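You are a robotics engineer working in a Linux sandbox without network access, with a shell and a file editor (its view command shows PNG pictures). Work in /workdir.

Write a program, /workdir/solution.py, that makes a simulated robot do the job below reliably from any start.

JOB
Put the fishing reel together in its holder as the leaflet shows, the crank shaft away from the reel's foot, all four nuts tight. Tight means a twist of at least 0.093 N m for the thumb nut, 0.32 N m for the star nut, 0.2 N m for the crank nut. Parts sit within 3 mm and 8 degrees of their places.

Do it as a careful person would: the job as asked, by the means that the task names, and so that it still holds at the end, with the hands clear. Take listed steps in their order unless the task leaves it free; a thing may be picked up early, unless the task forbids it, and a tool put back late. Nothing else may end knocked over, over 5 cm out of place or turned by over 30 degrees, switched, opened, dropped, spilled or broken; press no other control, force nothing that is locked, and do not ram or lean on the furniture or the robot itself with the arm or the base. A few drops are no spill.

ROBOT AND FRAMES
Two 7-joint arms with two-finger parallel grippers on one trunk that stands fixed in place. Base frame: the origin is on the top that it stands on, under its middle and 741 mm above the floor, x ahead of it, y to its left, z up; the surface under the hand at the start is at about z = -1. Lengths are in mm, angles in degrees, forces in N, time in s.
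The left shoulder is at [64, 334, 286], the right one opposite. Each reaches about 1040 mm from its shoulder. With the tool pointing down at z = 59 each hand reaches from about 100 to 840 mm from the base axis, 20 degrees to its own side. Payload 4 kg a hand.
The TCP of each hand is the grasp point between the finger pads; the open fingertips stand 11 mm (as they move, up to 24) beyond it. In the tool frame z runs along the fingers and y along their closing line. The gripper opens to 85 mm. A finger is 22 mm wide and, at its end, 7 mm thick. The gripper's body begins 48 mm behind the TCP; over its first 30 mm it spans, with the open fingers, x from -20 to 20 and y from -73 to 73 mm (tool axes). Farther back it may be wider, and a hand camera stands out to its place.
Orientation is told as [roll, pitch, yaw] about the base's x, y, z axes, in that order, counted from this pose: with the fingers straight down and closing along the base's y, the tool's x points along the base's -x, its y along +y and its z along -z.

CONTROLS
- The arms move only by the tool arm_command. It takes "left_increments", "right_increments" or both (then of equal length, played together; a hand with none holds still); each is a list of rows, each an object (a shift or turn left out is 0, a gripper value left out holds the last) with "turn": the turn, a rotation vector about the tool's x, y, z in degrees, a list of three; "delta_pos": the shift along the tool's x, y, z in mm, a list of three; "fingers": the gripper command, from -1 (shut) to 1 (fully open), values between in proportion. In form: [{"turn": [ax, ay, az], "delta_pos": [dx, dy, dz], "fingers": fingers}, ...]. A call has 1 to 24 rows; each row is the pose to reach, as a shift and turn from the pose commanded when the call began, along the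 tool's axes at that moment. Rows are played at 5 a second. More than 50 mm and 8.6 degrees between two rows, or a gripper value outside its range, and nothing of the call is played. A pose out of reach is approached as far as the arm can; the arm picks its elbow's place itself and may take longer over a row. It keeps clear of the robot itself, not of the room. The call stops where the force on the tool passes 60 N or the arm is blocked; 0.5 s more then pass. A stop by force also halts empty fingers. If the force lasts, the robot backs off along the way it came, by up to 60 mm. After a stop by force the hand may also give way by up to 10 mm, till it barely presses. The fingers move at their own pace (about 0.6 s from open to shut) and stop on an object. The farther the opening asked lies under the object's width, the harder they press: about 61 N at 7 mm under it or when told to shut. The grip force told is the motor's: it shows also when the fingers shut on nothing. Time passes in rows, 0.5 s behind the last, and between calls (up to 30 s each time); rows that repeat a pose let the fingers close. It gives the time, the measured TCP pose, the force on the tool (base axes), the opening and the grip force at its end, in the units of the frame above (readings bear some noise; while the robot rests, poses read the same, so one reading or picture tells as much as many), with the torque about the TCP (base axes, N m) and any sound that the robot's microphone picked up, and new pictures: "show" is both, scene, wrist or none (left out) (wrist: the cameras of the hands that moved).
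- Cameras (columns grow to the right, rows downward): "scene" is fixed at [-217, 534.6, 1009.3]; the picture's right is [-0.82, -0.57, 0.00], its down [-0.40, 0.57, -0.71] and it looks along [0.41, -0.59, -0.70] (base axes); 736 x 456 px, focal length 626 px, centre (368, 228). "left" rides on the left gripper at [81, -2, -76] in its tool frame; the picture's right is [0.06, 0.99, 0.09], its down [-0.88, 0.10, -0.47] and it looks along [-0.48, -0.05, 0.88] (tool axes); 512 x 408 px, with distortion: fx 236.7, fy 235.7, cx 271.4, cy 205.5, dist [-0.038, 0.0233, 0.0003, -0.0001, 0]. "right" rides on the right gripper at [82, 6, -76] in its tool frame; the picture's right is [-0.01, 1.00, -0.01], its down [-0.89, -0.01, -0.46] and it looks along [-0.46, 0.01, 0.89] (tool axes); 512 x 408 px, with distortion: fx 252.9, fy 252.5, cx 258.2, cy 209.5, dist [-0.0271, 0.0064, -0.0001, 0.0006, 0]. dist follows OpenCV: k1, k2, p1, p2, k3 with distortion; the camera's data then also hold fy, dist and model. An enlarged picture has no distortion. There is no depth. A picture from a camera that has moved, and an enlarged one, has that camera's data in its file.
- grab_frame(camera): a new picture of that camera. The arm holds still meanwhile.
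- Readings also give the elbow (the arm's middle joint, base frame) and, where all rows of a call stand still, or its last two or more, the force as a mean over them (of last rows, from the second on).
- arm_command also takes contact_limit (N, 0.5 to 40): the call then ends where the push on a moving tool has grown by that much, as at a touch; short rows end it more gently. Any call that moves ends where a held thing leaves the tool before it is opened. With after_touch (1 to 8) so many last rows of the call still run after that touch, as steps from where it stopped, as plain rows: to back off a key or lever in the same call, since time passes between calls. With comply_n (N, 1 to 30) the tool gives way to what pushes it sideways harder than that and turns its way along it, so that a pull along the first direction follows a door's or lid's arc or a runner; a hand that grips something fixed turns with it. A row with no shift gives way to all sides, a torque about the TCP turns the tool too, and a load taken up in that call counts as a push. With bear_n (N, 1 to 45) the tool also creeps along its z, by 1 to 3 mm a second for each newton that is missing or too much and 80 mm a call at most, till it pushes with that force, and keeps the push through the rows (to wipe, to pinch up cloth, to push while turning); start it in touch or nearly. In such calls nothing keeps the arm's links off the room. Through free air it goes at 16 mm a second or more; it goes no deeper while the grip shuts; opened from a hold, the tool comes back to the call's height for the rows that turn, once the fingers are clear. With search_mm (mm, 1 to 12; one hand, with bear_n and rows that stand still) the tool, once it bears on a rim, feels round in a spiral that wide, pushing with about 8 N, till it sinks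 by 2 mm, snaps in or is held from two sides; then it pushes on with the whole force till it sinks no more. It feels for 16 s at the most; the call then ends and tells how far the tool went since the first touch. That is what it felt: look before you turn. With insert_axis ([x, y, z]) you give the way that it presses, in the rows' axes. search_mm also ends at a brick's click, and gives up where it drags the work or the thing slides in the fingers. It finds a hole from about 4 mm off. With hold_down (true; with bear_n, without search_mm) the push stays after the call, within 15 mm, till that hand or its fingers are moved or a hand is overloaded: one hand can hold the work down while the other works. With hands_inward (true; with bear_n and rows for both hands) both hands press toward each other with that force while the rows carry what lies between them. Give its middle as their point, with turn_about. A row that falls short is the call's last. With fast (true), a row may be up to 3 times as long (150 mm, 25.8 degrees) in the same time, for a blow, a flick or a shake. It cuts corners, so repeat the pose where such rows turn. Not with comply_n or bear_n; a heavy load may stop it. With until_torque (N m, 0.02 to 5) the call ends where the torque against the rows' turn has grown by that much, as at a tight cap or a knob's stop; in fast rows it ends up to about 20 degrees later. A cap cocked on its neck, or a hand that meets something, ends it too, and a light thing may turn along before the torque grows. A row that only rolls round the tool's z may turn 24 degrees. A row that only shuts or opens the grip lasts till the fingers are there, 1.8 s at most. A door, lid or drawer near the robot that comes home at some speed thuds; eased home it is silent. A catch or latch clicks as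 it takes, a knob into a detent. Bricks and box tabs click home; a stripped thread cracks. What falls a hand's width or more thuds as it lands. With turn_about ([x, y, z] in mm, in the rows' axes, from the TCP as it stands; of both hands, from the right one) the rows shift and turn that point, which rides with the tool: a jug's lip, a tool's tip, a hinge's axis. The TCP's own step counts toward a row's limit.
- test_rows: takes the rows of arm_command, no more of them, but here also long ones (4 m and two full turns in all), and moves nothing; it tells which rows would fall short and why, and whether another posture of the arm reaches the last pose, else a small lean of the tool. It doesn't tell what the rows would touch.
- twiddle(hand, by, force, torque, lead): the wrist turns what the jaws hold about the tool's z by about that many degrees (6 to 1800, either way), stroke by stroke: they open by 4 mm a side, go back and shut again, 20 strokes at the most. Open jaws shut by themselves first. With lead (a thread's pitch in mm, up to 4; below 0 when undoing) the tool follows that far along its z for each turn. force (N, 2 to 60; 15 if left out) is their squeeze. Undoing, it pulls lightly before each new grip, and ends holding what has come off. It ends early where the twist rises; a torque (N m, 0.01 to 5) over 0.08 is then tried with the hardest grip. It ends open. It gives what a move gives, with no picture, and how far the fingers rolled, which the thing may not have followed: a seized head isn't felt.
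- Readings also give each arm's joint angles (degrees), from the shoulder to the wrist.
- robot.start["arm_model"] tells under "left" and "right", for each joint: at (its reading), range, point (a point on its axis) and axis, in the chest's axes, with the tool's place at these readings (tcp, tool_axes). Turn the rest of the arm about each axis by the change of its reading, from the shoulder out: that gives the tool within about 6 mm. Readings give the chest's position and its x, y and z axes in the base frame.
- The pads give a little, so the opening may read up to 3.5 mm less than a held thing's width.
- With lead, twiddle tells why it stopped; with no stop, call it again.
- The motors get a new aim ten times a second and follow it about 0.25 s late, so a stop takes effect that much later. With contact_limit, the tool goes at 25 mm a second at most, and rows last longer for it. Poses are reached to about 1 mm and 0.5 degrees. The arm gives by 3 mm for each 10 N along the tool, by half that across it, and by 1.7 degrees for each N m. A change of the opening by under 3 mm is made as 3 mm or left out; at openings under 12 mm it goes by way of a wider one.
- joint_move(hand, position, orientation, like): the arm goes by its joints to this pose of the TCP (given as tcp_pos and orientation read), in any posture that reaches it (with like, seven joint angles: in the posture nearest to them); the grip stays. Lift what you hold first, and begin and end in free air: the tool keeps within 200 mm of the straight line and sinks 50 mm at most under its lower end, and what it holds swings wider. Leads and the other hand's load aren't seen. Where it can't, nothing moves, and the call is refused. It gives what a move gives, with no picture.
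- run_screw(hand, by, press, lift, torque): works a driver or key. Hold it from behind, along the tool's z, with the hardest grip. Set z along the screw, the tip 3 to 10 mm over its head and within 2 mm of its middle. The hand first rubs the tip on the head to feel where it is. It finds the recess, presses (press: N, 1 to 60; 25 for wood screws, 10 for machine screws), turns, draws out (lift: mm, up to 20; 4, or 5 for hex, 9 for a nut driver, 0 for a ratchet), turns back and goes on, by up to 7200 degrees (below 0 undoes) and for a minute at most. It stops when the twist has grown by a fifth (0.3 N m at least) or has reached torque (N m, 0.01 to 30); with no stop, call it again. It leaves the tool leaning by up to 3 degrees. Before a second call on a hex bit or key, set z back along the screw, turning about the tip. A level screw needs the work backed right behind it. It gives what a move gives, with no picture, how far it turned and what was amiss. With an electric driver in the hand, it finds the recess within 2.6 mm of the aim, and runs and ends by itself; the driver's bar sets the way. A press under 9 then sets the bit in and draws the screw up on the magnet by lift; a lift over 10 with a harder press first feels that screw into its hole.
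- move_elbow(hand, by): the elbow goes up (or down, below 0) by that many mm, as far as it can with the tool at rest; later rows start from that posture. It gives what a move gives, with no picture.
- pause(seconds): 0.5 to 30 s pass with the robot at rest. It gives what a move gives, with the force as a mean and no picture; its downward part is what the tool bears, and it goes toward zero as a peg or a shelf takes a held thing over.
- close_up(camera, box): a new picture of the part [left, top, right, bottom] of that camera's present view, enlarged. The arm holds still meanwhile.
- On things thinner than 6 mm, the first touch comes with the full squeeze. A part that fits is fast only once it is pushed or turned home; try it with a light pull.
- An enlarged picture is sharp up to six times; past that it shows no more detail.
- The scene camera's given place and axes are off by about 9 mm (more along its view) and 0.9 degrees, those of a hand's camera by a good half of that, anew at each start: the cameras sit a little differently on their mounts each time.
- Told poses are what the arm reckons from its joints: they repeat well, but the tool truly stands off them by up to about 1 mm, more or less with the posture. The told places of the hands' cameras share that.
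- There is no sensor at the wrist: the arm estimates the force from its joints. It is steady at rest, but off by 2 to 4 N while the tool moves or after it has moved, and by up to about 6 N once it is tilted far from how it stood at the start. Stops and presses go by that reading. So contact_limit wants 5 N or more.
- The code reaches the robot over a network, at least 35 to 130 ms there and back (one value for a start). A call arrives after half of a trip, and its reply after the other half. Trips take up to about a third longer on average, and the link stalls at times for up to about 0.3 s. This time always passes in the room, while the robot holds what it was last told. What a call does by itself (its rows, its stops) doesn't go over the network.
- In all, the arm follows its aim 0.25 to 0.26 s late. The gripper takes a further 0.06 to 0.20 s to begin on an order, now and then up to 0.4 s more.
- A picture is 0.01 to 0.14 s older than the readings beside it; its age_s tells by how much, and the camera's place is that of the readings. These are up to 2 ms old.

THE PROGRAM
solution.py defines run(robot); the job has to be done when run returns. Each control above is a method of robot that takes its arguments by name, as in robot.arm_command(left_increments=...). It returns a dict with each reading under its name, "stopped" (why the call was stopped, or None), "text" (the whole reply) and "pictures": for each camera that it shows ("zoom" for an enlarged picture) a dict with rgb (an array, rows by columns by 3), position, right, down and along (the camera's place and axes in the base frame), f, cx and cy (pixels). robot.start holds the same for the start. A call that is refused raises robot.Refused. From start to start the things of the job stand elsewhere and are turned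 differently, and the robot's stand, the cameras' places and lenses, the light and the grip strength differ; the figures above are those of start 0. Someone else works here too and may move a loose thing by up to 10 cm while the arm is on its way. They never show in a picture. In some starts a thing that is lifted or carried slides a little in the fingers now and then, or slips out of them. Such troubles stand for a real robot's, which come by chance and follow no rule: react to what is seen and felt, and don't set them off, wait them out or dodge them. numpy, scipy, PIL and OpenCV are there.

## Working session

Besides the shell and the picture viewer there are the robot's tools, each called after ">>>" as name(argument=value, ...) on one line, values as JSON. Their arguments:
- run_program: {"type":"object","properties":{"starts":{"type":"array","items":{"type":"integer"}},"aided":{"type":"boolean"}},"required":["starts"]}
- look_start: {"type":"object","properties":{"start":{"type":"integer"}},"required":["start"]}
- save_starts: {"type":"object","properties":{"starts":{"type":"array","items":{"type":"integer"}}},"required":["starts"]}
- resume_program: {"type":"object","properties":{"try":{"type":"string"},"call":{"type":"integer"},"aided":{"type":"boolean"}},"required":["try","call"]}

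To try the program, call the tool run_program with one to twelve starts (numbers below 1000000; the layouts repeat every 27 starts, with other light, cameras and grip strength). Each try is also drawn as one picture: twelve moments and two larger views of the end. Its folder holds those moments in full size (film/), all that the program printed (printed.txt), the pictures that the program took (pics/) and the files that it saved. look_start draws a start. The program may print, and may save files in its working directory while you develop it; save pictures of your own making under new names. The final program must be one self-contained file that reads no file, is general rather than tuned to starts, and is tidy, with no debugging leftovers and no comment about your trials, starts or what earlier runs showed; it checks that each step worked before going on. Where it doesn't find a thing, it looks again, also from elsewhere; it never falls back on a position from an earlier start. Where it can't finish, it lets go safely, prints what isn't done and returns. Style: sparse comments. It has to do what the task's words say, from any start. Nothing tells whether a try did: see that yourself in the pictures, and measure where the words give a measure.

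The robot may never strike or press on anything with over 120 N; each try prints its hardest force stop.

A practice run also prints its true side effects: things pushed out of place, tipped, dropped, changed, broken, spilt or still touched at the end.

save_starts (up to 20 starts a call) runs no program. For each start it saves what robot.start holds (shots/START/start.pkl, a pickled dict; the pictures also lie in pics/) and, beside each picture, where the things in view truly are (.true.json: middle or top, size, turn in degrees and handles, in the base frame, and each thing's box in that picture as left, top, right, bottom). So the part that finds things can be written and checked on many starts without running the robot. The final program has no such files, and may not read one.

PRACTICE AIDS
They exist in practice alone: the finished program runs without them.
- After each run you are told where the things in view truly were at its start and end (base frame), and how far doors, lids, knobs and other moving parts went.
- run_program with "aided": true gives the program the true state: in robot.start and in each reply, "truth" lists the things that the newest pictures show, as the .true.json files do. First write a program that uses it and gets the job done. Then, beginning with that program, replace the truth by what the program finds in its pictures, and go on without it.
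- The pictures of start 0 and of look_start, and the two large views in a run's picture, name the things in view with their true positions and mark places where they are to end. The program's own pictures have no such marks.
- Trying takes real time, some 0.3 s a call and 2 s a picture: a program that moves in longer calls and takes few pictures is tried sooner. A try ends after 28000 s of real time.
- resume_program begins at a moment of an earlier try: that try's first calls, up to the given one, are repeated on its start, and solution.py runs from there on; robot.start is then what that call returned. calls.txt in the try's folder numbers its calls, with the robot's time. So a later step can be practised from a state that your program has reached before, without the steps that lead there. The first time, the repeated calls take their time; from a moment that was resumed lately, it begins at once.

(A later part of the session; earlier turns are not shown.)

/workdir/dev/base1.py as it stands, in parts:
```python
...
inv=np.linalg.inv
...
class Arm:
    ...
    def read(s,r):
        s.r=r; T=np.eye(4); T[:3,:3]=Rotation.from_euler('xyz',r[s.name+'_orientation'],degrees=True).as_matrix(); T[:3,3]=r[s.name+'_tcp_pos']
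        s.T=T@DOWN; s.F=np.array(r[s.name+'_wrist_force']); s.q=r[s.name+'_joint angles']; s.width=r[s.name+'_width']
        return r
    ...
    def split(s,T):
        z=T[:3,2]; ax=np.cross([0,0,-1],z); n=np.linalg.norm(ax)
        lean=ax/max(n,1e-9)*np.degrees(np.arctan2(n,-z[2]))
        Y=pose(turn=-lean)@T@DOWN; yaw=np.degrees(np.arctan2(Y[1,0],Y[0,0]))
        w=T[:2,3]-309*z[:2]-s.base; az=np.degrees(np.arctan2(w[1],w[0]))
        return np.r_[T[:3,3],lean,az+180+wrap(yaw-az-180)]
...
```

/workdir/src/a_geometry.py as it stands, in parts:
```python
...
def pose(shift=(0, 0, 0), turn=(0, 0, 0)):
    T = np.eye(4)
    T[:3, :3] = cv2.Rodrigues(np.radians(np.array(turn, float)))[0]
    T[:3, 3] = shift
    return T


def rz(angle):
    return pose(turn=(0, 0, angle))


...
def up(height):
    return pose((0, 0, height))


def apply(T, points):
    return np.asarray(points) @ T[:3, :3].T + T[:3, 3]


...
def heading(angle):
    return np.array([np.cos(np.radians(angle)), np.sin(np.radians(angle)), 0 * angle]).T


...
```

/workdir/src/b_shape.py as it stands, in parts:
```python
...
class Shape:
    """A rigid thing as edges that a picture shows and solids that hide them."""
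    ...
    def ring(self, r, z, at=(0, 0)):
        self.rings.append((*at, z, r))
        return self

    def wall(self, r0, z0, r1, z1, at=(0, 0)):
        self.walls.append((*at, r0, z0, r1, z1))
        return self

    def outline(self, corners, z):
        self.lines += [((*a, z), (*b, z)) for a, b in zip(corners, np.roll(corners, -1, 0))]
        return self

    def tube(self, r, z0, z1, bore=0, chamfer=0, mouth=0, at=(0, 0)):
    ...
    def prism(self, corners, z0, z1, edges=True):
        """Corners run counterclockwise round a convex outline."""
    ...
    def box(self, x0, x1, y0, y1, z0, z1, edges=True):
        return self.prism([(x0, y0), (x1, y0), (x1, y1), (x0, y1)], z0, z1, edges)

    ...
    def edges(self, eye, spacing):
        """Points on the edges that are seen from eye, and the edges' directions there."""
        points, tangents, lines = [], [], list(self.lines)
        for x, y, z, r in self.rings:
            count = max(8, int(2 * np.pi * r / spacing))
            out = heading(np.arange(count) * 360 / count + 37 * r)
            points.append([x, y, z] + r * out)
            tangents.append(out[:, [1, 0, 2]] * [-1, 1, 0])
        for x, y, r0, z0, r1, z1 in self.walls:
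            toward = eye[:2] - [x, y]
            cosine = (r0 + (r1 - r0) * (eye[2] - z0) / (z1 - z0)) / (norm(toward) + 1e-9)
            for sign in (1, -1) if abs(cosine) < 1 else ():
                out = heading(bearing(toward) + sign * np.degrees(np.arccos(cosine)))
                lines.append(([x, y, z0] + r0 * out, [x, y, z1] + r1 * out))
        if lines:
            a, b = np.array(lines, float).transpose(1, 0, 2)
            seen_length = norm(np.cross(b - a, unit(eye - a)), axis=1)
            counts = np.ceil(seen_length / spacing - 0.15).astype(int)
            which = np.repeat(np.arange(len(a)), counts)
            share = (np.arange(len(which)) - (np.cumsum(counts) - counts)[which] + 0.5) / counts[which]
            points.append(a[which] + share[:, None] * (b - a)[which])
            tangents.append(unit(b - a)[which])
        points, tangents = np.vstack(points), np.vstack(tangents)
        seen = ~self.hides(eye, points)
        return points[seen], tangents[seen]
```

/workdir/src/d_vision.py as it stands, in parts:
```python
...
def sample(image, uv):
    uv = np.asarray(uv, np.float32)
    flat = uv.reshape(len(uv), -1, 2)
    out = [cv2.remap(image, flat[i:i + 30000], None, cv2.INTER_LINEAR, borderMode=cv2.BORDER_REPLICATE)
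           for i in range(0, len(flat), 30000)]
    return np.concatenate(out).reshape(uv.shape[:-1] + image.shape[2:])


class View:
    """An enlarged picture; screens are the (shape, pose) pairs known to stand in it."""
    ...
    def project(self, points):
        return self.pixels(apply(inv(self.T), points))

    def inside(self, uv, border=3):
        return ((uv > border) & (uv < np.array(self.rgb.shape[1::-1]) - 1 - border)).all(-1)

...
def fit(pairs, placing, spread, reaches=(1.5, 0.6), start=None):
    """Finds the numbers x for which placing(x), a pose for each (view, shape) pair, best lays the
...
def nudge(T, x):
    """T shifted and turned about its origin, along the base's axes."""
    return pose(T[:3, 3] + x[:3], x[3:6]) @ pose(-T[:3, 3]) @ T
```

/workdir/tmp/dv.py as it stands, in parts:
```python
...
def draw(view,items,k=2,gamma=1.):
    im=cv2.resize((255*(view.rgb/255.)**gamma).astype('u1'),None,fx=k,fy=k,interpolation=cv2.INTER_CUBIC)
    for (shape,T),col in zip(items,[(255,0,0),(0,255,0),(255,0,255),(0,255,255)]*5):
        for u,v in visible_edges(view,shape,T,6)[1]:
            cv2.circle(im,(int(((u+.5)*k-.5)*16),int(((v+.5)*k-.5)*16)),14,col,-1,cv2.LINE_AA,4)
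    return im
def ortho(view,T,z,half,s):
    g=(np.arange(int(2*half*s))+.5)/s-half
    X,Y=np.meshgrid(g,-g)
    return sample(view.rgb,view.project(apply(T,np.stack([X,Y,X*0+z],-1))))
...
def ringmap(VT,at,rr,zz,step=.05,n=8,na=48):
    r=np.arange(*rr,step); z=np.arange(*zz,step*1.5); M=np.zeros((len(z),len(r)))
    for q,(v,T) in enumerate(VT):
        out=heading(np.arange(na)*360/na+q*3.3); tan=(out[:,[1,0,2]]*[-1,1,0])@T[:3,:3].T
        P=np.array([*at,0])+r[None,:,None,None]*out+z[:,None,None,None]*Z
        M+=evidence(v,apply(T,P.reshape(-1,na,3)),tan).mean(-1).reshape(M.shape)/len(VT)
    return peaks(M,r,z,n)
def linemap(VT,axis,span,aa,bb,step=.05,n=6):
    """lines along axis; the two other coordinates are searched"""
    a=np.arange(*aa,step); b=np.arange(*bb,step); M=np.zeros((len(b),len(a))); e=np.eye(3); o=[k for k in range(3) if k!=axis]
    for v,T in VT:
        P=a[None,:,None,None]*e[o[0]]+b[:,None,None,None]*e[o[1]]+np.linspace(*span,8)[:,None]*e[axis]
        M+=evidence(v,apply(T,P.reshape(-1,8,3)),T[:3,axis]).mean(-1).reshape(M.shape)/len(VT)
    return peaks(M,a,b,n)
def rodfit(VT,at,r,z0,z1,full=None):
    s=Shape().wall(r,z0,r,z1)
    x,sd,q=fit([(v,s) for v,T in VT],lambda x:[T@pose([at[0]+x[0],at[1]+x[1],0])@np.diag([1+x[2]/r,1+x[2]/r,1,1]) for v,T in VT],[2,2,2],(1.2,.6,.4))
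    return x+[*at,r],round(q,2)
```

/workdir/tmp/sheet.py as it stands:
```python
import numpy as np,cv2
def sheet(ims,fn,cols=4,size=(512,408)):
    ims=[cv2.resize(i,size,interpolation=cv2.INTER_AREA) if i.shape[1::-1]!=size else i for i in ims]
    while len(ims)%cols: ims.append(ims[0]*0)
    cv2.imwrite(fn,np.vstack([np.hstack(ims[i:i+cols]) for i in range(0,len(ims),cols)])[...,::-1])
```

```bash
cd /workdir; cat > src/c_parts.py <<'E'
from b_shape import *  #DEV

ROD_X, CRANK_Y = 39, -23


def frame_shape():
    s = Shape().tube(47, 0, 20, bore=31, chamfer=1.2).ring(31, 10).solid(32, 0, 10)
    s.tube(8, 9, 18, bore=3.2, chamfer=1, mouth=1).tube(2.35, 19, 34, chamfer=0.8, at=(0, -ROD_X))
    for at in ((-ROD_X, 0), (ROD_X, 0)):
        s.wall(2.32, 20, 2.32, 82, at).wall(2.5, 83, 2.5, 95, at).ring(2.5, 95.3, at).solid(2.3, 20, 96, at)
    return s.box(-5.8, 5.8, 44, 55, 5, 46).box(-32, 32, 53.1, 57, 33, 46.3)


def gear_shape(teeth, root, tip, height, bore):
    pitch = 360 / teeth
    tooth = ((root, -0.3), (tip, -0.14), (tip, 0.14), (root, 0.3))
    corners = [r * heading(pitch * (k + a))[:2] for k in range(teeth) for r, a in tooth]
    return Shape().outline(corners, height).ring(bore, height).solid((root + tip) / 2, 0, height)


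def star_shape():
    s = Shape().tube(9, 0, 12, bore=4.2, chamfer=0.6, mouth=1)
    arm = np.array([(7, -4.5, 0), (22.5, -2.7, 0), (24, -1.2, 0), (24, 1.2, 0), (22.5, 2.7, 0), (7, 4.5, 0)])
    for k in range(6):
        s.prism(apply(rz(60 * k), arm)[:, :2], 4, 11)
    return s


def crank_shape():
    s = Shape().tube(8.5, 0, 8, bore=4.2, chamfer=0.6, mouth=1).box(-46, 46, -6, 6, 0, 4)
    for at in ((-42.5, 0), (42.5, 0)):
        s.tube(8.5, 16, 31, chamfer=2.5, at=at).solid(6, 4, 16, at)
    return s


def plate_shape():
    s = Shape().tube(47, 0, 4).wall(4, 4, 4, 63, (0, CRANK_Y)).ring(4, 4, (0, CRANK_Y)).solid(4, 4, 64, (0, CRANK_Y))
    return s.ring(3.2, 4, (ROD_X, 0)).ring(3.2, 4, (-ROD_X, 0)).ring(3.6, 4)


def cover_shape():
    s = Shape().tube(47, 0, 18).tube(9, 18, 27)
    return s.ring(3.2, 18, (ROD_X, 0)).ring(3.2, 18, (-ROD_X, 0)).ring(8.5, 18, (0, CRANK_Y))


SHAPES = {
    'reel frame': frame_shape(),
    'spacer pillar': Shape().tube(6, 0, 40, bore=3, chamfer=0.7, mouth=1),
    'line spool': Shape().tube(2.8, 0, 70, chamfer=0.8).tube(28, 10, 12).tube(28, 48, 50).wall(25, 12, 25, 48).solid(25, 12, 48).tube(6, 50, 52),
    'bridge plate': plate_shape(),
    'small gear': gear_shape(12, 5.6, 7.7, 12, 3.1),
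    'large gear': gear_shape(30, 16, 17.7, 9, 4.3),
    'drag collar': Shape().tube(13, 0, 3, chamfer=0.5).tube(7, 2, 19, bore=4.3, chamfer=0.7),
    'gear cover': cover_shape(),
    'thumb nut': Shape().tube(8.7, 0, 14, bore=2.7),
    'star nut': star_shape(),
    'double crank': crank_shape(),
    'crank nut': Shape().tube(9.7, 0, 13),
}
E
python3 - <<'E'
s=open('/workdir/src/b_shape.py').read()
s=s.replace("    def outline(","    def solid(self, r, z0, z1, at=(0, 0)):\n        self.tubes.append((*at, 0, r, z0, z1))\n        return self\n\n    def outline(")
open('/workdir/src/b_shape.py','w').write(s)
E
cat > tmp/t5.py <<'E'
from dv import *
from c_parts import *
import os
def load():
    D={}
    for st in (44,17,9):
        o=pickle.load(open(f'tmp/geo{st}.pkl','rb'))
        fr=[t for t in o['truth'] if t['name']=='reel frame'][0]
        T0=pose(fr['centre'])@rz(fr['yaw'])@pose([0,-5,-48])
        for arm in ('left','right'):
            fn=f'tmp/cb{st}{arm}.pkl'
            if not os.path.exists(fn):
                V=[View(p) for p in o['pics'] if p['tag']=='reel frame' and p['arm']==arm]
                def placing(x): return [v.told@inv(pose(x[6:9],x[9:12]))@inv(v.told)@nudge(T0,x) for v in V]
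                x,sd,q=fit([(v,SHAPES['reel frame']) for v in V],placing,[1,1,.05,.2,.2,1,5,5,5,.5,.5,.5],(14,10,8,5,3,2,1,1)); print(x,q)
                pickle.dump(pose(x[6:9],x[9:12]),open(fn,'wb'))
            C=pickle.load(open(fn,'rb'))
            for p in o['pics']:
                if p['arm']==arm:
                    v=View(p,C); v.p=p
                    if 'truth' in p and norm(p['T'][:2,3]-p['truth']['centre'][:2])>8: continue
                    D.setdefault(p['tag'],{}).setdefault((st,arm),[]).append(v)
    return D
def fitted(D,name):
    S=SHAPES[name]; VT=[]
    for key,V in D[name].items():
        t=V[0].p['truth']; T0=pose(t['centre'])@rz(t['yaw'])@up(-t['size'][2]/2)
        best=max((fit([(v,S) for v in V],lambda x:[nudge(T0,x)]*len(V),[1,1,.3,.1,.1,10],(3,2,1,.6),[0,0,0,0,0,a]) for a in ((0,) if 'gear' not in name[2:] else (-12,-8,-4,0,4,8,12))),key=lambda r:r[2])
        x,sd,q=best; print(' ',name,key,len(V),x,round(q,2))
        if q<.2: continue
        T=nudge(T0,x)
        for v in V:
            y,sd,q=fit([(v,S)],lambda y:[nudge(T,y)],[.1,.1,.03,.01,.01,.05],(.5,.5)); VT.append((v,nudge(T,y)))
    return VT
if __name__=='__main__':
    D=load(); ims=[]
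    for name in SHAPES:
        if name=='reel frame': continue
        VT=fitted(D,name); v,T=VT[0]; ims.append(draw(v,[(SHAPES[name],T)],gamma=.8)[::-1,::-1])
    sheet(ims,'tmp/a.png',4,(500,398))
E
time python3 tmp/t5.py
```

```text
[-0.45 -0.1  -0.19 -0.07  0.05  0.11  2.68  0.16 -1.82 -0.09  0.32  0.32] 0.6607088043841028
[ 0.48  0.35 -0.15  0.01  0.    0.08 -2.87  3.22 -6.72 -0.42 -0.3  -0.87] 0.6541972132148244
[ 0.2  -0.42 -0.2  -0.19 -0.    0.33 -3.4   5.95  9.63 -0.51  0.13 -0.24] 0.6122844985146382
[-0.68 -0.44 -0.06 -0.14  0.01  0.2   0.23  1.97 -6.11  0.49  0.14  0.07] 0.6556546650244319
[-1.06 -0.51 -0.03 -0.02  0.07  0.11  0.83  1.52 -3.03 -0.05  0.57  0.06] 0.6507644624020832
[-0.78 -0.39  0.05 -0.02  0.07 -0.11  6.85  0.38 11.62 -0.41 -0.16  0.27] 0.6367006879315134
  spacer pillar (44, 'left') 4 [-0.09 -0.84 -0.23 -0.12 -0.02  0.31] 0.51
  spacer pillar (44, 'right') 4 [ 1.15 -0.31  0.26  0.01 -0.11 -0.05] 0.58
  spacer pillar (17, 'left') 4 [ 0.69 -0.55  0.31 -0.04  0.04 -0.02] 0.49
  spacer pillar (17, 'right') 4 [-0.55 -0.77  0.02 -0.06 -0.   -0.1 ] 0.52
  spacer pillar (9, 'left') 4 [ 0.03 -0.15  0.   -0.   -0.04 -0.12] 0.46
  spacer pillar (9, 'right') 4 [-0.7  -0.2   0.26  0.16 -0.04 -0.35] 0.45
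  line spool (44, 'right') 4 [ 0.48  0.76 -0.51 -0.   -0.09  1.02] 0.58
  line spool (17, 'left') 4 [ 0.28 -0.27 -0.52  0.02  0.08  1.62] 0.56
  line spool (9, 'left') 4 [-0.27 -0.1  -0.81 -0.05 -0.01  0.7 ] 0.66
  bridge plate (44, 'left') 4 [ 0.11  0.26  1.18 -0.09 -0.03  0.44] 0.8
  bridge plate (17, 'right') 4 [-0.1  -0.49  1.52 -0.09 -0.03  0.49] 0.79
  small gear (44, 'right') 4 [  0.84  -0.29  -0.07   0.     0.03 -20.74] 0.36
  small gear (9, 'right') 4 [-0.95 -0.32  0.45 -0.02 -0.01  9.44] 0.32
  large gear (44, 'right') 4 [  0.86   0.07   0.38   0.01  -0.01 -11.63] 0.23
  large gear (17, 'left') 4 [  0.93   0.2    0.79   0.01   0.03 -12.3 ] 0.2
  drag collar (44, 'right') 4 [ 0.3  -0.11  0.84  0.04  0.18 -3.09] 0.44
  drag collar (9, 'left') 4 [ 0.42  0.51 -0.35 -0.25 -0.01  0.23] 0.42
  gear cover (44, 'right') 4 [-0.08 -0.4  -0.29 -0.02 -0.08 -0.5 ] 0.6
  gear cover (17, 'left') 4 [-0.29 -0.21 -0.87  0.06 -0.   -0.71] 0.6
  thumb nut (44, 'left') 4 [ 0.38  0.5  -0.11 -0.    0.   -0.  ] 0.01
  thumb nut (44, 'right') 4 [ 0.18  0.73 -0.5  -0.02 -0.05  0.19] 0.58
  thumb nut (17, 'left') 4 [ 0.32  0.18  0.21 -0.07  0.04 -0.08] 0.38
  thumb nut (17, 'right') 4 [-0.2  -0.87  0.07 -0.01 -0.01 -0.1 ] 0.41
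  thumb nut (9, 'right') 4 [-0.83  0.72  0.15 -0.   -0.05 -0.02] 0.4
  star nut (44, 'left') 4 [-0.29 -0.59 -0.79  0.03 -0.12 -0.33] 0.5
  star nut (17, 'right') 4 [-0.45 -0.6  -0.23  0.02  0.01 -0.17] 0.49
  star nut (9, 'right') 4 [-0.8  -0.26  0.02 -0.07 -0.08 -0.14] 0.43
  double crank (44, 'right') 4 [ 0.49  0.04  0.82  0.05 -0.04  0.45] 0.53
  double crank (17, 'left') 4 [-0.   -0.02  0.8  -0.09  0.04  0.58] 0.5
  double crank (9, 'left') 4 [ 0.63 -0.21 -0.2   0.    0.12 -0.42] 0.52
  crank nut (44, 'left') 4 [-0.2   0.11 -0.46  0.11  0.08  0.23] 0.4
  crank nut (17, 'right') 4 [-0.41 -0.09 -0.16 -0.05  0.    0.16] 0.43
  crank nut (9, 'right') 4 [-0.39 -0.22 -0.9  -0.05  0.01  0.02] 0.38
real	0m5.639s
user	0m5.406s
sys	0m0.449s
```

View /workdir/tmp/a.png

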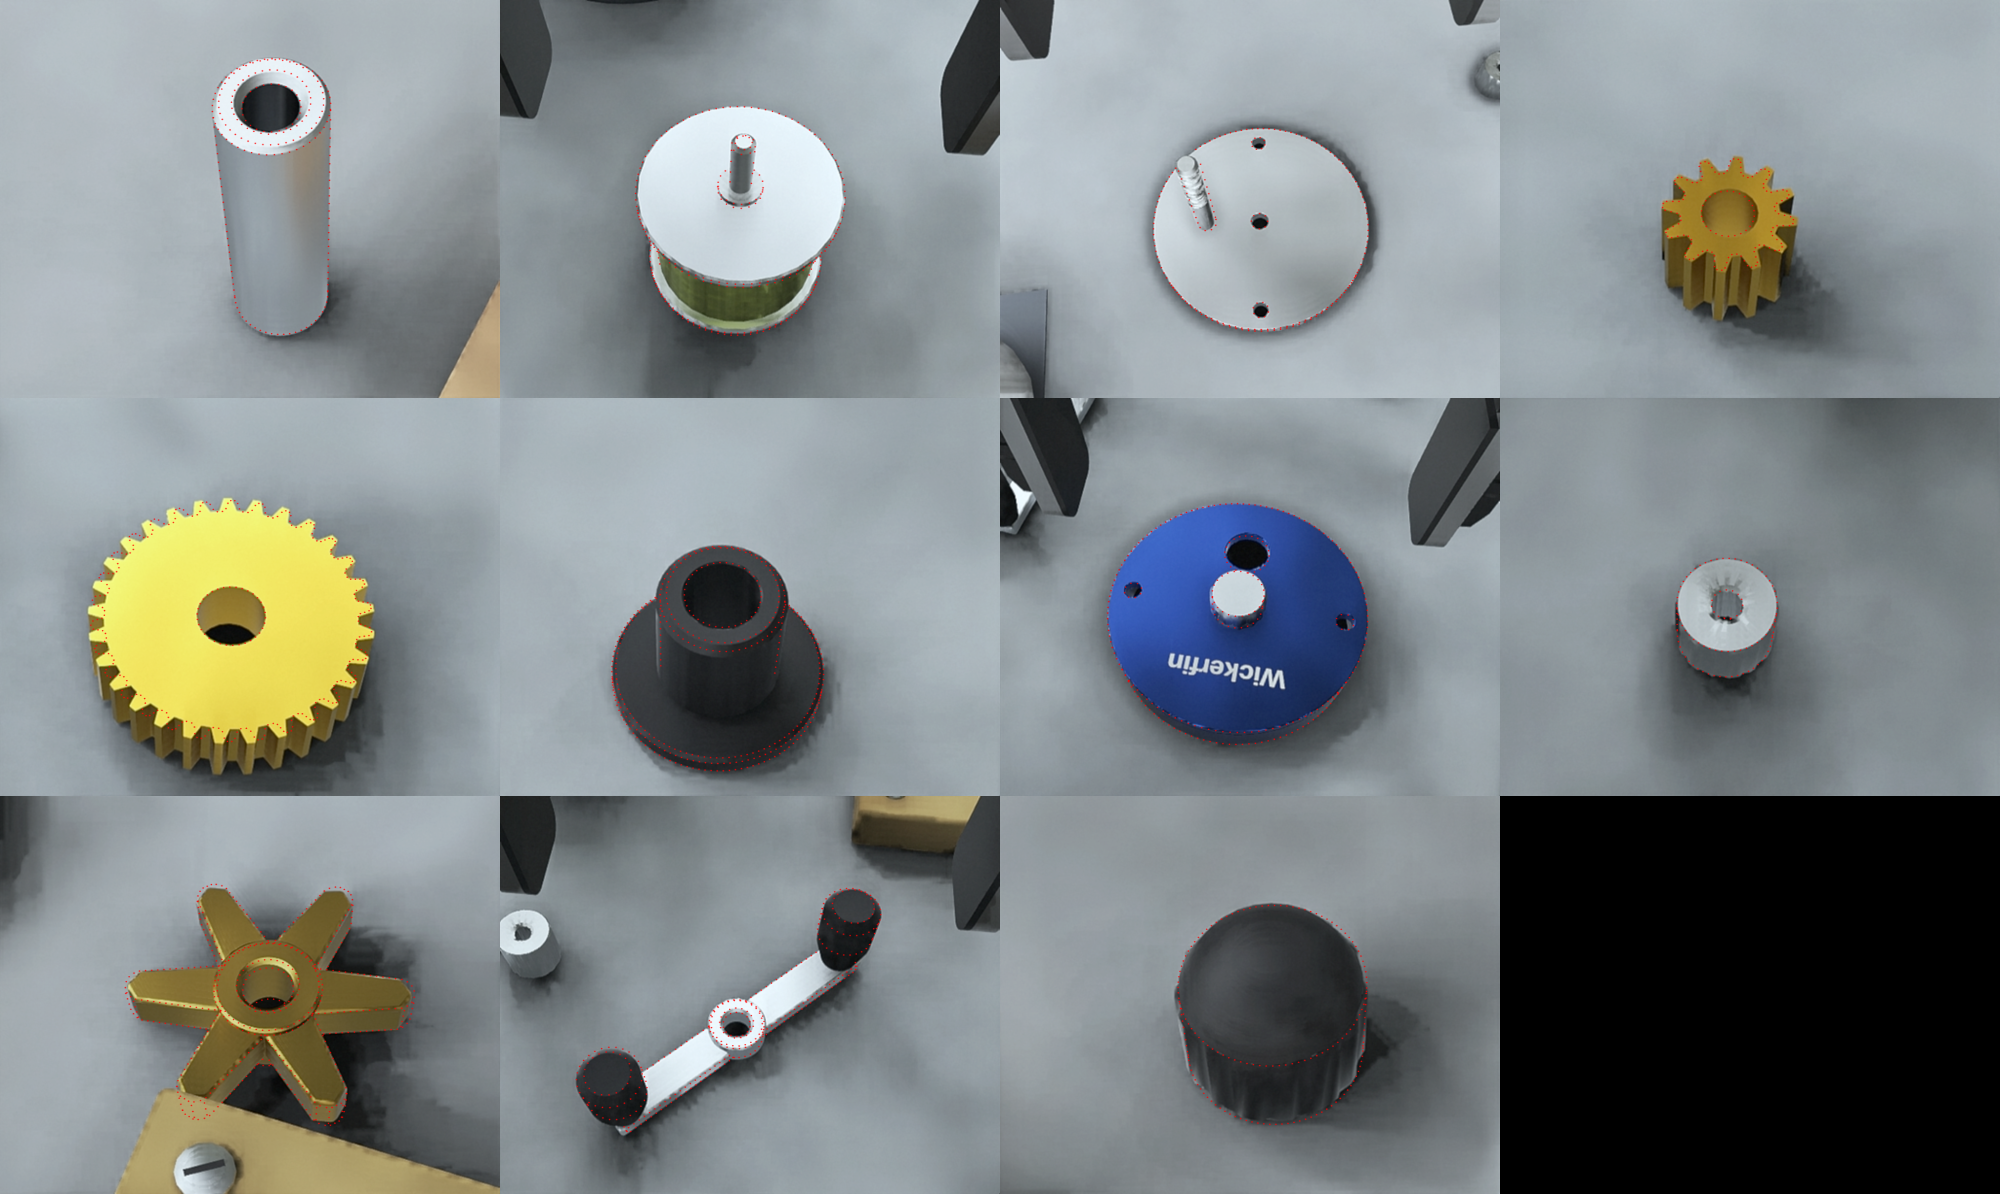

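```bash
cd /workdir; cat > tmp/t6.py <<'E'
from t5 import *
import io,contextlib
D=load()
def F(n):
    with contextlib.redirect_stdout(io.StringIO()): r=fitted(D,n)
    print('==',n); return r
VT=F('spacer pillar'); print(ringmap(VT,(0,0),(2,7),(37,42),n=4),ringmap(VT,(0,0),(4,7),(-2,3),n=2),rodfit(VT,(0,0),6,3,37))
VT=F('line spool'); print(ringmap(VT,(0,0),(1,4),(67,72),n=2),'|',ringmap(VT,(0,0),(2,7),(48,55),n=5),'|',ringmap(VT,(0,0),(26,30),(46,53),n=4),'|',ringmap(VT,(0,0),(23,30),(8,16),n=5),rodfit(VT,(0,0),2.8,54,68),rodfit(VT,(0,0),25,14,46))
VT=F('bridge plate'); print(ringmap(VT,(0,0),(45,49),(-3,6),n=4),'|',ringmap(VT,(0,0),(2,5),(-3,6),n=3),'|',ringmap(VT,(39,0),(2,5),(-3,6),n=3),'|',ringmap(VT,(0,-23),(2,5),(59,66),n=3),rodfit(VT,(0,-23),4,6,28),rodfit(VT,(0,-23),4,36,60))
VT=F('drag collar'); print(ringmap(VT,(0,0),(3,8),(16,21),n=4),'|',ringmap(VT,(0,0),(6,14),(-2,5),n=5),rodfit(VT,(0,0),7,4,17))
VT=F('gear cover'); print(ringmap(VT,(0,0),(44,49),(-2,21),.08,n=5),'|',ringmap(VT,(0,0),(7,11),(16,29),.08,n=4),'|',ringmap(VT,(39,0),(2,5),(12,21),n=3),'|',ringmap(VT,(0,-23),(7,10),(12,21),n=3))
VT=F('thumb nut'); print(ringmap(VT,(0,0),(2,10),(11,16),n=5),'|',ringmap(VT,(0,0),(7,10),(-2,3),n=2),rodfit(VT,(0,0),8.7,2,12))
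VT=F('crank nut'); print(ringmap(VT,(0,0),(3,11),(10,19),n=6),'|',ringmap(VT,(0,0),(8,11),(-2,3),n=2),rodfit(VT,(0,0),9.7,2,11))
ims=[]
VT=F('double crank'); print(ringmap(VT,(0,0),(3,10),(-2,10),n=7),'|',ringmap(VT,(42.5,0),(3,10),(2,33),.08,n=7),rodfit(VT,(42.5,0),8.5,17,27),rodfit(VT,(-42.5,0),8.5,17,27))
print(linemap(VT,0,(12,32),(4,8),(-2,6),n=4),linemap(VT,1,(-4,4),(43,50),(-2,6),n=3))
ims+=[VT[3][0].rgb[::-1,::-1]]
VT=F('star nut'); print(ringmap(VT,(0,0),(3,10),(9,14),n=5),ringmap(VT,(0,0),(3,10),(-2,3),n=3))
ims+=[np.mean([ortho(v,T@rz(60*k),11.2,25,10) for v,T in VT for k in range(6)],0).astype('u1')]
print(linemap([(v,T@rz(60*k)) for v,T in VT for k in range(6)],1,(-.8,.8),(22,25),(0,13),.08,n=4))
for x in (11,20): print(x,linemap([(v,T@rz(60*k)@pose([x,0,0])@rz(-7)) for v,T in VT for k in range(6)],0,(-1,1),(1,6),(0,13),.08,n=4))
for n,h,rr in (('small gear',12,(4.5,9)),('large gear',9,(14.5,19))):
    VT=F(n); print(ringmap(VT,(0,0),(2,6),(-1,14),n=3))
    for v,T in VT[3::4]:
        a=np.arange(1440)/4; r=np.arange(*rr,.02)
        im=sample(v.rgb,v.project(apply(T,r[:,None,None]*heading(a)+h*Z))).astype('f4')
        f=np.fft.rfft((im[...,0]-im[...,2]).mean(0)); k=8+np.argmax(abs(f[8:60])); print('teeth',k)
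    ims+=[np.mean([ortho(v,T@rz(-np.degrees(np.angle(f[k]))/k+360/k*j)@pose([np.mean(rr),0,0]),h,2.5,100) for j in range(k)],0).astype('u1')]
sheet(ims,'tmp/a.png',4,(500,500))
E
time python3 tmp/t6.py
```

```text
== spacer pillar
(3.75,40.00):0.36 (5.50,40.00):0.35 (6.00,39.40):0.34 (2.95,39.10):0.34 (6.00,0.40):0.25 (5.85,-0.95):0.13 (array([-0.  , -0.  ,  6.02]), 0.8)
== line spool
(1.95,70.45):0.59 (3.05,69.48):0.54 | (6.20,50.93):0.43 (5.95,52.20):0.41 (3.05,52.28):0.32 (6.50,53.25):0.22 (5.45,49.28):0.21 | (27.30,50.58):0.45 (27.95,49.75):0.35 (28.10,48.10):0.25 (28.40,49.08):0.24 | (27.10,12.72):0.25 (28.05,12.12):0.25 (25.00,13.55):0.22 (28.00,15.95):0.19 (26.30,9.95):0.16 (array([0.02, 0.  , 2.94]), 0.77) (array([ 0.72, -0.29, 25.4 ]), 0.22)
== bridge plate
(47.10,3.83):0.90 (46.50,0.00):0.16 (46.25,-1.35):0.15 (47.35,-0.75):0.14 | (3.70,4.20):0.68 (2.65,0.83):0.33 (3.55,-1.42):0.30 | (2.95,4.35):0.71 (2.55,-0.30):0.30 (2.05,2.10):0.16 | (3.00,63.43):0.40 (3.75,61.93):0.36 (3.40,62.90):0.32 (array([  0.05, -23.46,   3.56]), 0.7) (array([ -0.09, -23.88,   3.99]), 0.64)
== drag collar
(7.50,17.95):0.29 (4.50,19.07):0.25 (6.50,19.00):0.21 (7.60,16.37):0.16 | (13.00,2.50):0.35 (7.55,4.07):0.25 (12.45,2.95):0.25 (13.10,0.85):0.23 (12.85,0.10):0.20 (array([-0.05,  0.16,  7.4 ]), 0.76)
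== gear cover
(46.64,18.28):0.39 (46.96,0.28):0.19 (47.04,0.76):0.19 (47.20,1.72):0.18 (47.60,15.76):0.15 | (9.08,27.40):0.49 (10.12,25.96):0.18 (9.88,18.64):0.17 (10.12,21.52):0.13 | (3.15,18.52):0.40 (2.60,17.17):0.20 (2.80,15.30):0.18 | (7.75,18.97):0.18 (8.65,17.17):0.18 (7.90,16.35):0.17
== thumb nut
(8.60,14.07):0.24 (2.75,13.25):0.20 (3.50,14.30):0.17 (3.10,12.42):0.16 (3.35,14.75):0.16 | (8.80,0.40):0.15 (9.00,0.85):0.14 (array([-0.11,  0.22,  8.97]), 0.53)
== crank nut
(9.70,13.00):0.19 (9.25,13.60):0.14 (9.35,13.30):0.14 (8.80,14.42):0.13 (9.30,11.95):0.12 (10.05,13.67):0.12 | (9.90,1.22):0.15 (9.35,0.17):0.13 (array([-0.14,  0.21,  9.89]), 0.54)
== double crankTraceback (most recent call last):
  File "/workdir/tmp/t6.py", line 15, in <module>
    VT=F('double crank'); print(ringmap(VT,(0,0),(3,10),(-2,10),n=7),'|',ringmap(VT,(42.5,0),(3,10),(2,33),.08,n=7),rodfit(VT,(42.5,0),8.5,17,27),rodfit(VT,(-42.5,0),8.5,17,27))
                                                                                                                                                  ~~~~~~^^^^^^^^^^^^^^^^^^^^^^^^
  File "/workdir/tmp/dv.py", line 45, in rodfit
    x,sd,q=fit([(v,s) for v,T in VT],lambda x:[T@pose([at[0]+x[0],at[1]+x[1],0])@np.diag([1+x[2]/r,1+x[2]/r,1,1]) for v,T in VT],[2,2,2],(1.2,.6,.4))
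           ~~~^^^^^^^^^^^^^^^^^^^^^^^^^^^^^^^^^^^^^^^^^^^^^^^^^^^^^^^^^^^^^^^^^^^^^^^^^^^^^^^^^^^^^^^^^^^^^^^^^^^^^^^^^^^^^^^^^^^^^^^^^^^^^^^^^^^^^^^
  File "/workdir/src/d_vision.py", line 103, in fit
    points, uv, normal = visible_edges(view, shape, poses[i])
                         ~~~~~~~~~~~~~^^^^^^^^^^^^^^^^^^^^^^^
  File "/workdir/src/d_vision.py", line 84, in visible_edges
    points, tangents = shape.edges(apply(inv(T), view.eye), spacing * view.scale(T[:3, 3]))
                       ~~~~~~~~~~~^^^^^^^^^^^^^^^^^^^^^^^^^^^^^^^^^^^^^^^^^^^^^^^^^^^^^^^^^
  File "/workdir/src/b_shape.py", line 99, in edges
    points, tangents = np.vstack(points), np.vstack(tangents)
                       ~~~~~~~~~^^^^^^^^
    return _nx.concatenate(arrs, 0, dtype=dtype, casting=casting)
           ~~~~~~~~~~~~~~~^^^^^^^^^^^^^^^^^^^^^^^^^^^^^^^^^^^^^^^
ValueError: need at least one array to concatenate

real	0m24.021s
user	0m23.807s
sys	0m2.119s
```

View /workdir/tmp/a.png

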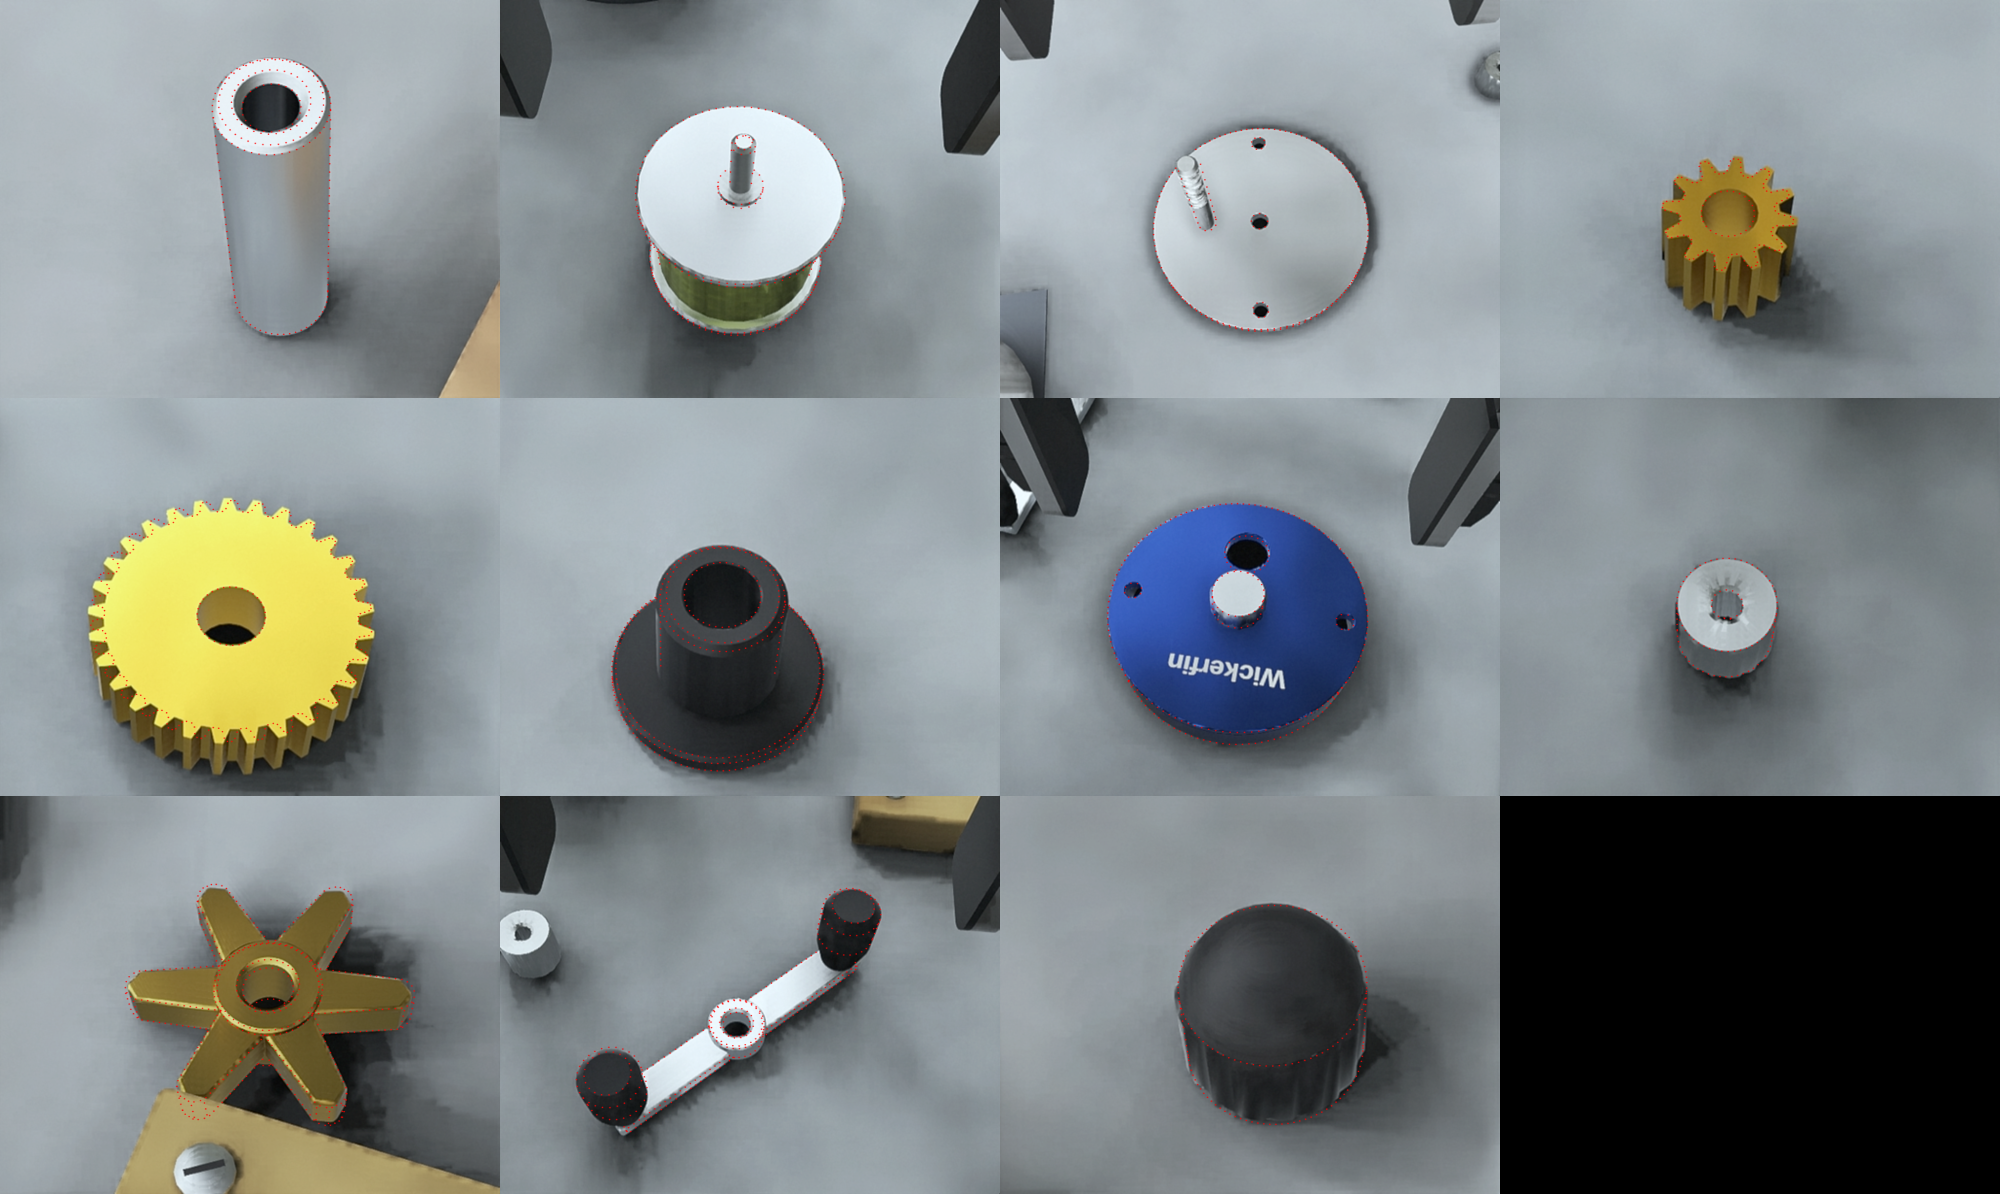

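```bash
cd /workdir; python3 - <<'E'
s=open('src/b_shape.py').read()
s=s.replace("points, tangents, lines = [], [], list(self.lines)","points, tangents, lines = [np.zeros((0, 3))], [np.zeros((0, 3))], list(self.lines)")
open('src/b_shape.py','w').write(s)
s=open('src/c_parts.py').read()
s=s.replace("39, -23","39, -24")
s=s.replace("Shape().tube(6, 0, 40, bore=3, chamfer=0.7, mouth=1)","Shape().tube(6, 0, 40, bore=2.95, chamfer=0.52, mouth=0.82)")
s=s.replace("Shape().tube(2.8, 0, 70, chamfer=0.8).tube(28, 10, 12).tube(28, 48, 50).wall(25, 12, 25, 48).solid(25, 12, 48).tube(6, 50, 52)","Shape().tube(2.97, 0, 70, chamfer=1).tube(28, 9.8, 12.2, chamfer=0.7).tube(28, 47.4, 50, chamfer=0.7).wall(25, 13, 25, 47).solid(25, 12, 48).tube(6, 50.3, 51.7)")
s=s.replace("Shape().tube(47, 0, 4).wall(4, 4, 4, 63, (0, CRANK_Y)).ring(4, 4, (0, CRANK_Y)).solid(4, 4, 64, (0, CRANK_Y))","Shape().tube(47, 0, 5).wall(3.6, 5, 3.6, 30, (0, CRANK_Y)).ring(3.6, 5, (0, CRANK_Y)).solid(3.6, 4, 64, (0, CRANK_Y)).tube(4, 33, 64, chamfer=1, at=(0, CRANK_Y))")
s=s.replace("s.ring(3.2, 4, (ROD_X, 0)).ring(3.2, 4, (-ROD_X, 0)).ring(3.6, 4)","s.ring(3, 5, (ROD_X, 0)).ring(3, 5, (-ROD_X, 0)).ring(3.7, 5)")
s=s.replace(".tube(7, 2, 19, bore=4.3, chamfer=0.7)",".tube(7.5, 2, 19, bore=4.5, chamfer=1)")
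s=s.replace("Shape().tube(47, 0, 18).tube(9, 18, 27)","Shape().tube(47, 0, 18, chamfer=0.4).tube(10, 17, 27, chamfer=1)").replace("ring(8.5, 18","ring(8.3, 18").replace("ring(3.2, 18","ring(3.1, 18")
open('src/c_parts.py','w').write(s)
s=open('tmp/t6.py').read()
s='\n'.join(l for l in s.split('\n') if not any(l.startswith(f"VT=F('{n}") for n in ('spacer','thumb','crank nut'))).replace('-23)','-24)')
open('tmp/t6.py','w').write(s)
E
python3 tmp/t6.py
cat > tmp/t7.py <<'E'
from t5 import *
D=load()
V=[v for L in D['finger'].values() for v in L]
for w in (85,60,35,18,8):
    VT=[]
    for v in V:
        if abs(v.p['width']-w)<3:
            T=v.told@inv(v.p['mount'])
            for sg in (1,-1):
                M=T@np.diag([1,sg,1,1.])@pose([0,v.p['width']/2,0])
                if v.inside(v.project(apply(M,[11,0,0]))): VT.append((v,M))
    tip={85:11,60:18,35:22,18:23.5,8:24}[w]
    print(w,np.mean([v.p['width'] for v,_ in VT]).round(2),'z-lines(x,y)',linemap(VT,2,(tip-33,tip-6),(9,13),(-2,9),.1,3),'far',linemap(VT,2,(tip-33,tip-6),(-11.1,-10.9),(-2,2),.1,1))
    print('   y-lines(x,z)',linemap(VT,1,(1.5,5),(10.95,11.05),(tip-42,tip+4),.1,4),' x-lines(y,z)',linemap(VT,0,(-6,6),(-.05,.05),(tip-42,tip+4),.1,2))
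for key,L in D['finger'].items():
    v=L[6]; T=v.told@inv(v.p['mount']); VT=[(v,T@np.diag([1,sg,1,1.])@pose([0,v.p['width']/2,0])) for sg in (1,-1)]
    print(key,v.p['width'],[linemap([q],1,(1.5,5),(10.95,11.05),(-18,-10),.05,1)[7:-6] for q in VT],[linemap([q],2,(-10,15),(10.99,11.01),(5,9),.05,1)[7:-6] for q in VT], v.p['mount'][:3,3])
E
python3 tmp/t7.py
```

```text
== line spool
(1.95,69.85):0.70 (3.05,69.03):0.59 | (5.95,51.68):0.47 (6.15,50.33):0.45 (3.00,51.60):0.33 (6.50,52.73):0.23 (5.15,48.23):0.20 | (27.30,49.98):0.51 (27.90,49.08):0.36 (28.35,48.55):0.25 (28.05,47.65):0.25 | (27.10,12.35):0.24 (28.00,11.22):0.24 (24.90,13.02):0.21 (27.95,15.27):0.19 (26.20,9.27):0.15 (array([0.02, 0.03, 2.94]), 0.78) (array([ 1.08, -0.5 , 25.82]), 0.26)
== bridge plate
(47.05,4.88):0.92 (46.80,0.53):0.15 (46.50,0.90):0.15 (47.35,0.75):0.14 | (3.70,5.25):0.69 (2.65,1.88):0.34 (3.55,-0.45):0.32 | (2.95,5.40):0.72 (2.65,0.38):0.30 (2.55,0.68):0.30 | (3.00,63.35):0.81 (4.00,62.15):0.54 (4.25,61.10):0.42 (array([  0.03, -23.66,   3.51]), 0.7) (array([ -0.04, -24.03,   3.97]), 0.63)
== drag collar
(7.50,17.95):0.42 (4.55,19.00):0.36 (6.50,19.00):0.35 (4.35,18.70):0.29 | (13.00,2.42):0.38 (12.45,2.95):0.29 (7.55,4.07):0.29 (12.95,0.32):0.22 (13.15,0.85):0.21 (array([-0.08,  0.16,  7.42]), 0.75)
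== gear cover
(46.72,17.68):0.41 (46.88,-0.20):0.19 (47.04,0.64):0.19 (47.12,1.36):0.18 (47.60,15.52):0.15 | (9.08,27.28):0.55 (10.12,25.72):0.20 (9.80,18.16):0.17 (10.04,18.76):0.17 | (3.15,18.22):0.41 (2.80,14.85):0.19 (2.50,16.95):0.19 | (8.00,14.70):0.39 (8.35,18.52):0.33 (7.75,16.95):0.30
== double crank
(9.05,6.92):0.40 (8.40,7.82):0.40 (5.10,7.90):0.39 (4.30,6.77):0.39 (4.40,0.10):0.29 (4.55,-0.28):0.28 (8.95,8.72):0.25 | (5.88,31.16):0.23 (5.64,4.88):0.15 (8.20,28.40):0.15 (8.68,27.68):0.15 (6.60,6.32):0.13 (8.04,13.40):0.12 (6.76,32.24):0.12 (array([42.86, -0.01,  8.4 ]), 0.86) (array([-42.99,   0.03,   8.41]), 0.92)
(6.10,3.75):0.58 (5.60,-0.80):0.44 (6.00,0.20):0.41 (5.10,3.80):0.41 (47.90,-1.05):0.17 (47.85,-2.00):0.16 (48.85,-1.80):0.16
== star nut
(8.50,12.37):0.59 (9.00,12.07):0.55 (5.15,12.67):0.53 (4.35,11.62):0.45 (9.10,11.32):0.39 (4.25,1.45):0.24 (3.85,2.12):0.19 (3.45,2.80):0.18
(23.60,10.32):0.20 (23.68,4.24):0.19 (23.12,11.12):0.18 (23.76,4.88):0.17
11 (4.04,10.56):0.36 (3.48,11.20):0.31 (4.12,4.16):0.24 (3.16,12.16):0.20
20 (2.52,11.04):0.32 (3.16,10.48):0.30 (3.24,4.32):0.27 (3.40,9.28):0.20
== small gear
(3.15,11.97):0.20 (3.50,12.05):0.18 (2.75,10.85):0.12
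teeth 12
teeth 12
== large gear
(4.30,9.05):0.58 (4.30,-0.03):0.25 (4.70,-0.78):0.18
teeth 29
85 85.2 z-lines(x,y) (9.80,2.30):0.18 (12.40,5.70):0.18 (9.10,2.80):0.17 far (-11.10,0.10):0.13
   y-lines(x,z) (10.95,8.00):0.16 (11.05,7.50):0.16 (10.95,-26.30):0.15 (11.05,6.90):0.12  x-lines(y,z) (-0.05,10.30):0.27 (-0.05,11.00):0.26
60 60.28 z-lines(x,y) (12.00,0.90):0.20 (12.60,5.60):0.20 (11.30,1.20):0.20 far (-11.00,0.10):0.16
   y-lines(x,z) (11.05,15.30):0.19 (11.05,-18.30):0.17 (11.05,15.90):0.15 (11.05,-18.80):0.11  x-lines(y,z) (-0.05,18.60):0.33 (-0.05,19.70):0.25
35 35.27 z-lines(x,y) (9.80,7.00):0.20 (10.30,6.80):0.20 (9.70,1.90):0.19 far (-11.10,0.00):0.17
   y-lines(x,z) (10.95,19.50):0.24 (10.95,20.00):0.21 (10.95,-14.10):0.16 (10.95,-15.10):0.15  x-lines(y,z) (-0.05,21.10):0.33 (-0.05,23.40):0.30
18 18.32 z-lines(x,y) (9.40,1.90):0.26 (10.10,1.80):0.24 (9.30,7.10):0.24 far (-11.10,0.10):0.22
   y-lines(x,z) (10.95,-12.90):0.21 (11.05,20.60):0.21 (10.95,21.20):0.15 (11.05,-13.50):0.14  x-lines(y,z) (-0.05,26.70):0.21 (-0.05,-10.60):0.21
8 8.57 z-lines(x,y) (9.50,1.80):0.25 (9.90,6.90):0.22 (9.50,0.20):0.20 far (-11.00,0.00):0.21
   y-lines(x,z) (11.05,20.70):0.25 (11.05,-12.90):0.18 (11.05,21.40):0.16 (11.05,-13.40):0.13  x-lines(y,z) (-0.05,23.40):0.24 (-0.05,24.30):0.23
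(44, 'left') 18.5 ['-12.95', '-12.95'] ['6.75', '6.35'] [ 82.06  -1.3  -78.14]
(44, 'right') 18.5 ['-13.00', '-12.95'] ['6.15', '6.70'] [ 85.96   0.3  -80.05]
(17, 'left') 18.4 ['-14.05', '-14.55'] ['6.40', '6.55'] [ 81.65  -6.6  -81.05]
(17, 'right') 18.0 ['-13.40', '-13.40'] ['6.80', '6.65'] [ 80.29   5.24 -81.8 ]
(9, 'left') 18.5 ['-12.90', '-12.85'] ['6.80', '6.35'] [ 76.53  -3.13 -76.86]
(9, 'right') 18.0 ['-13.55', '-13.55'] ['6.90', '6.50'] [ 84.3   0.3 -78.2]
```

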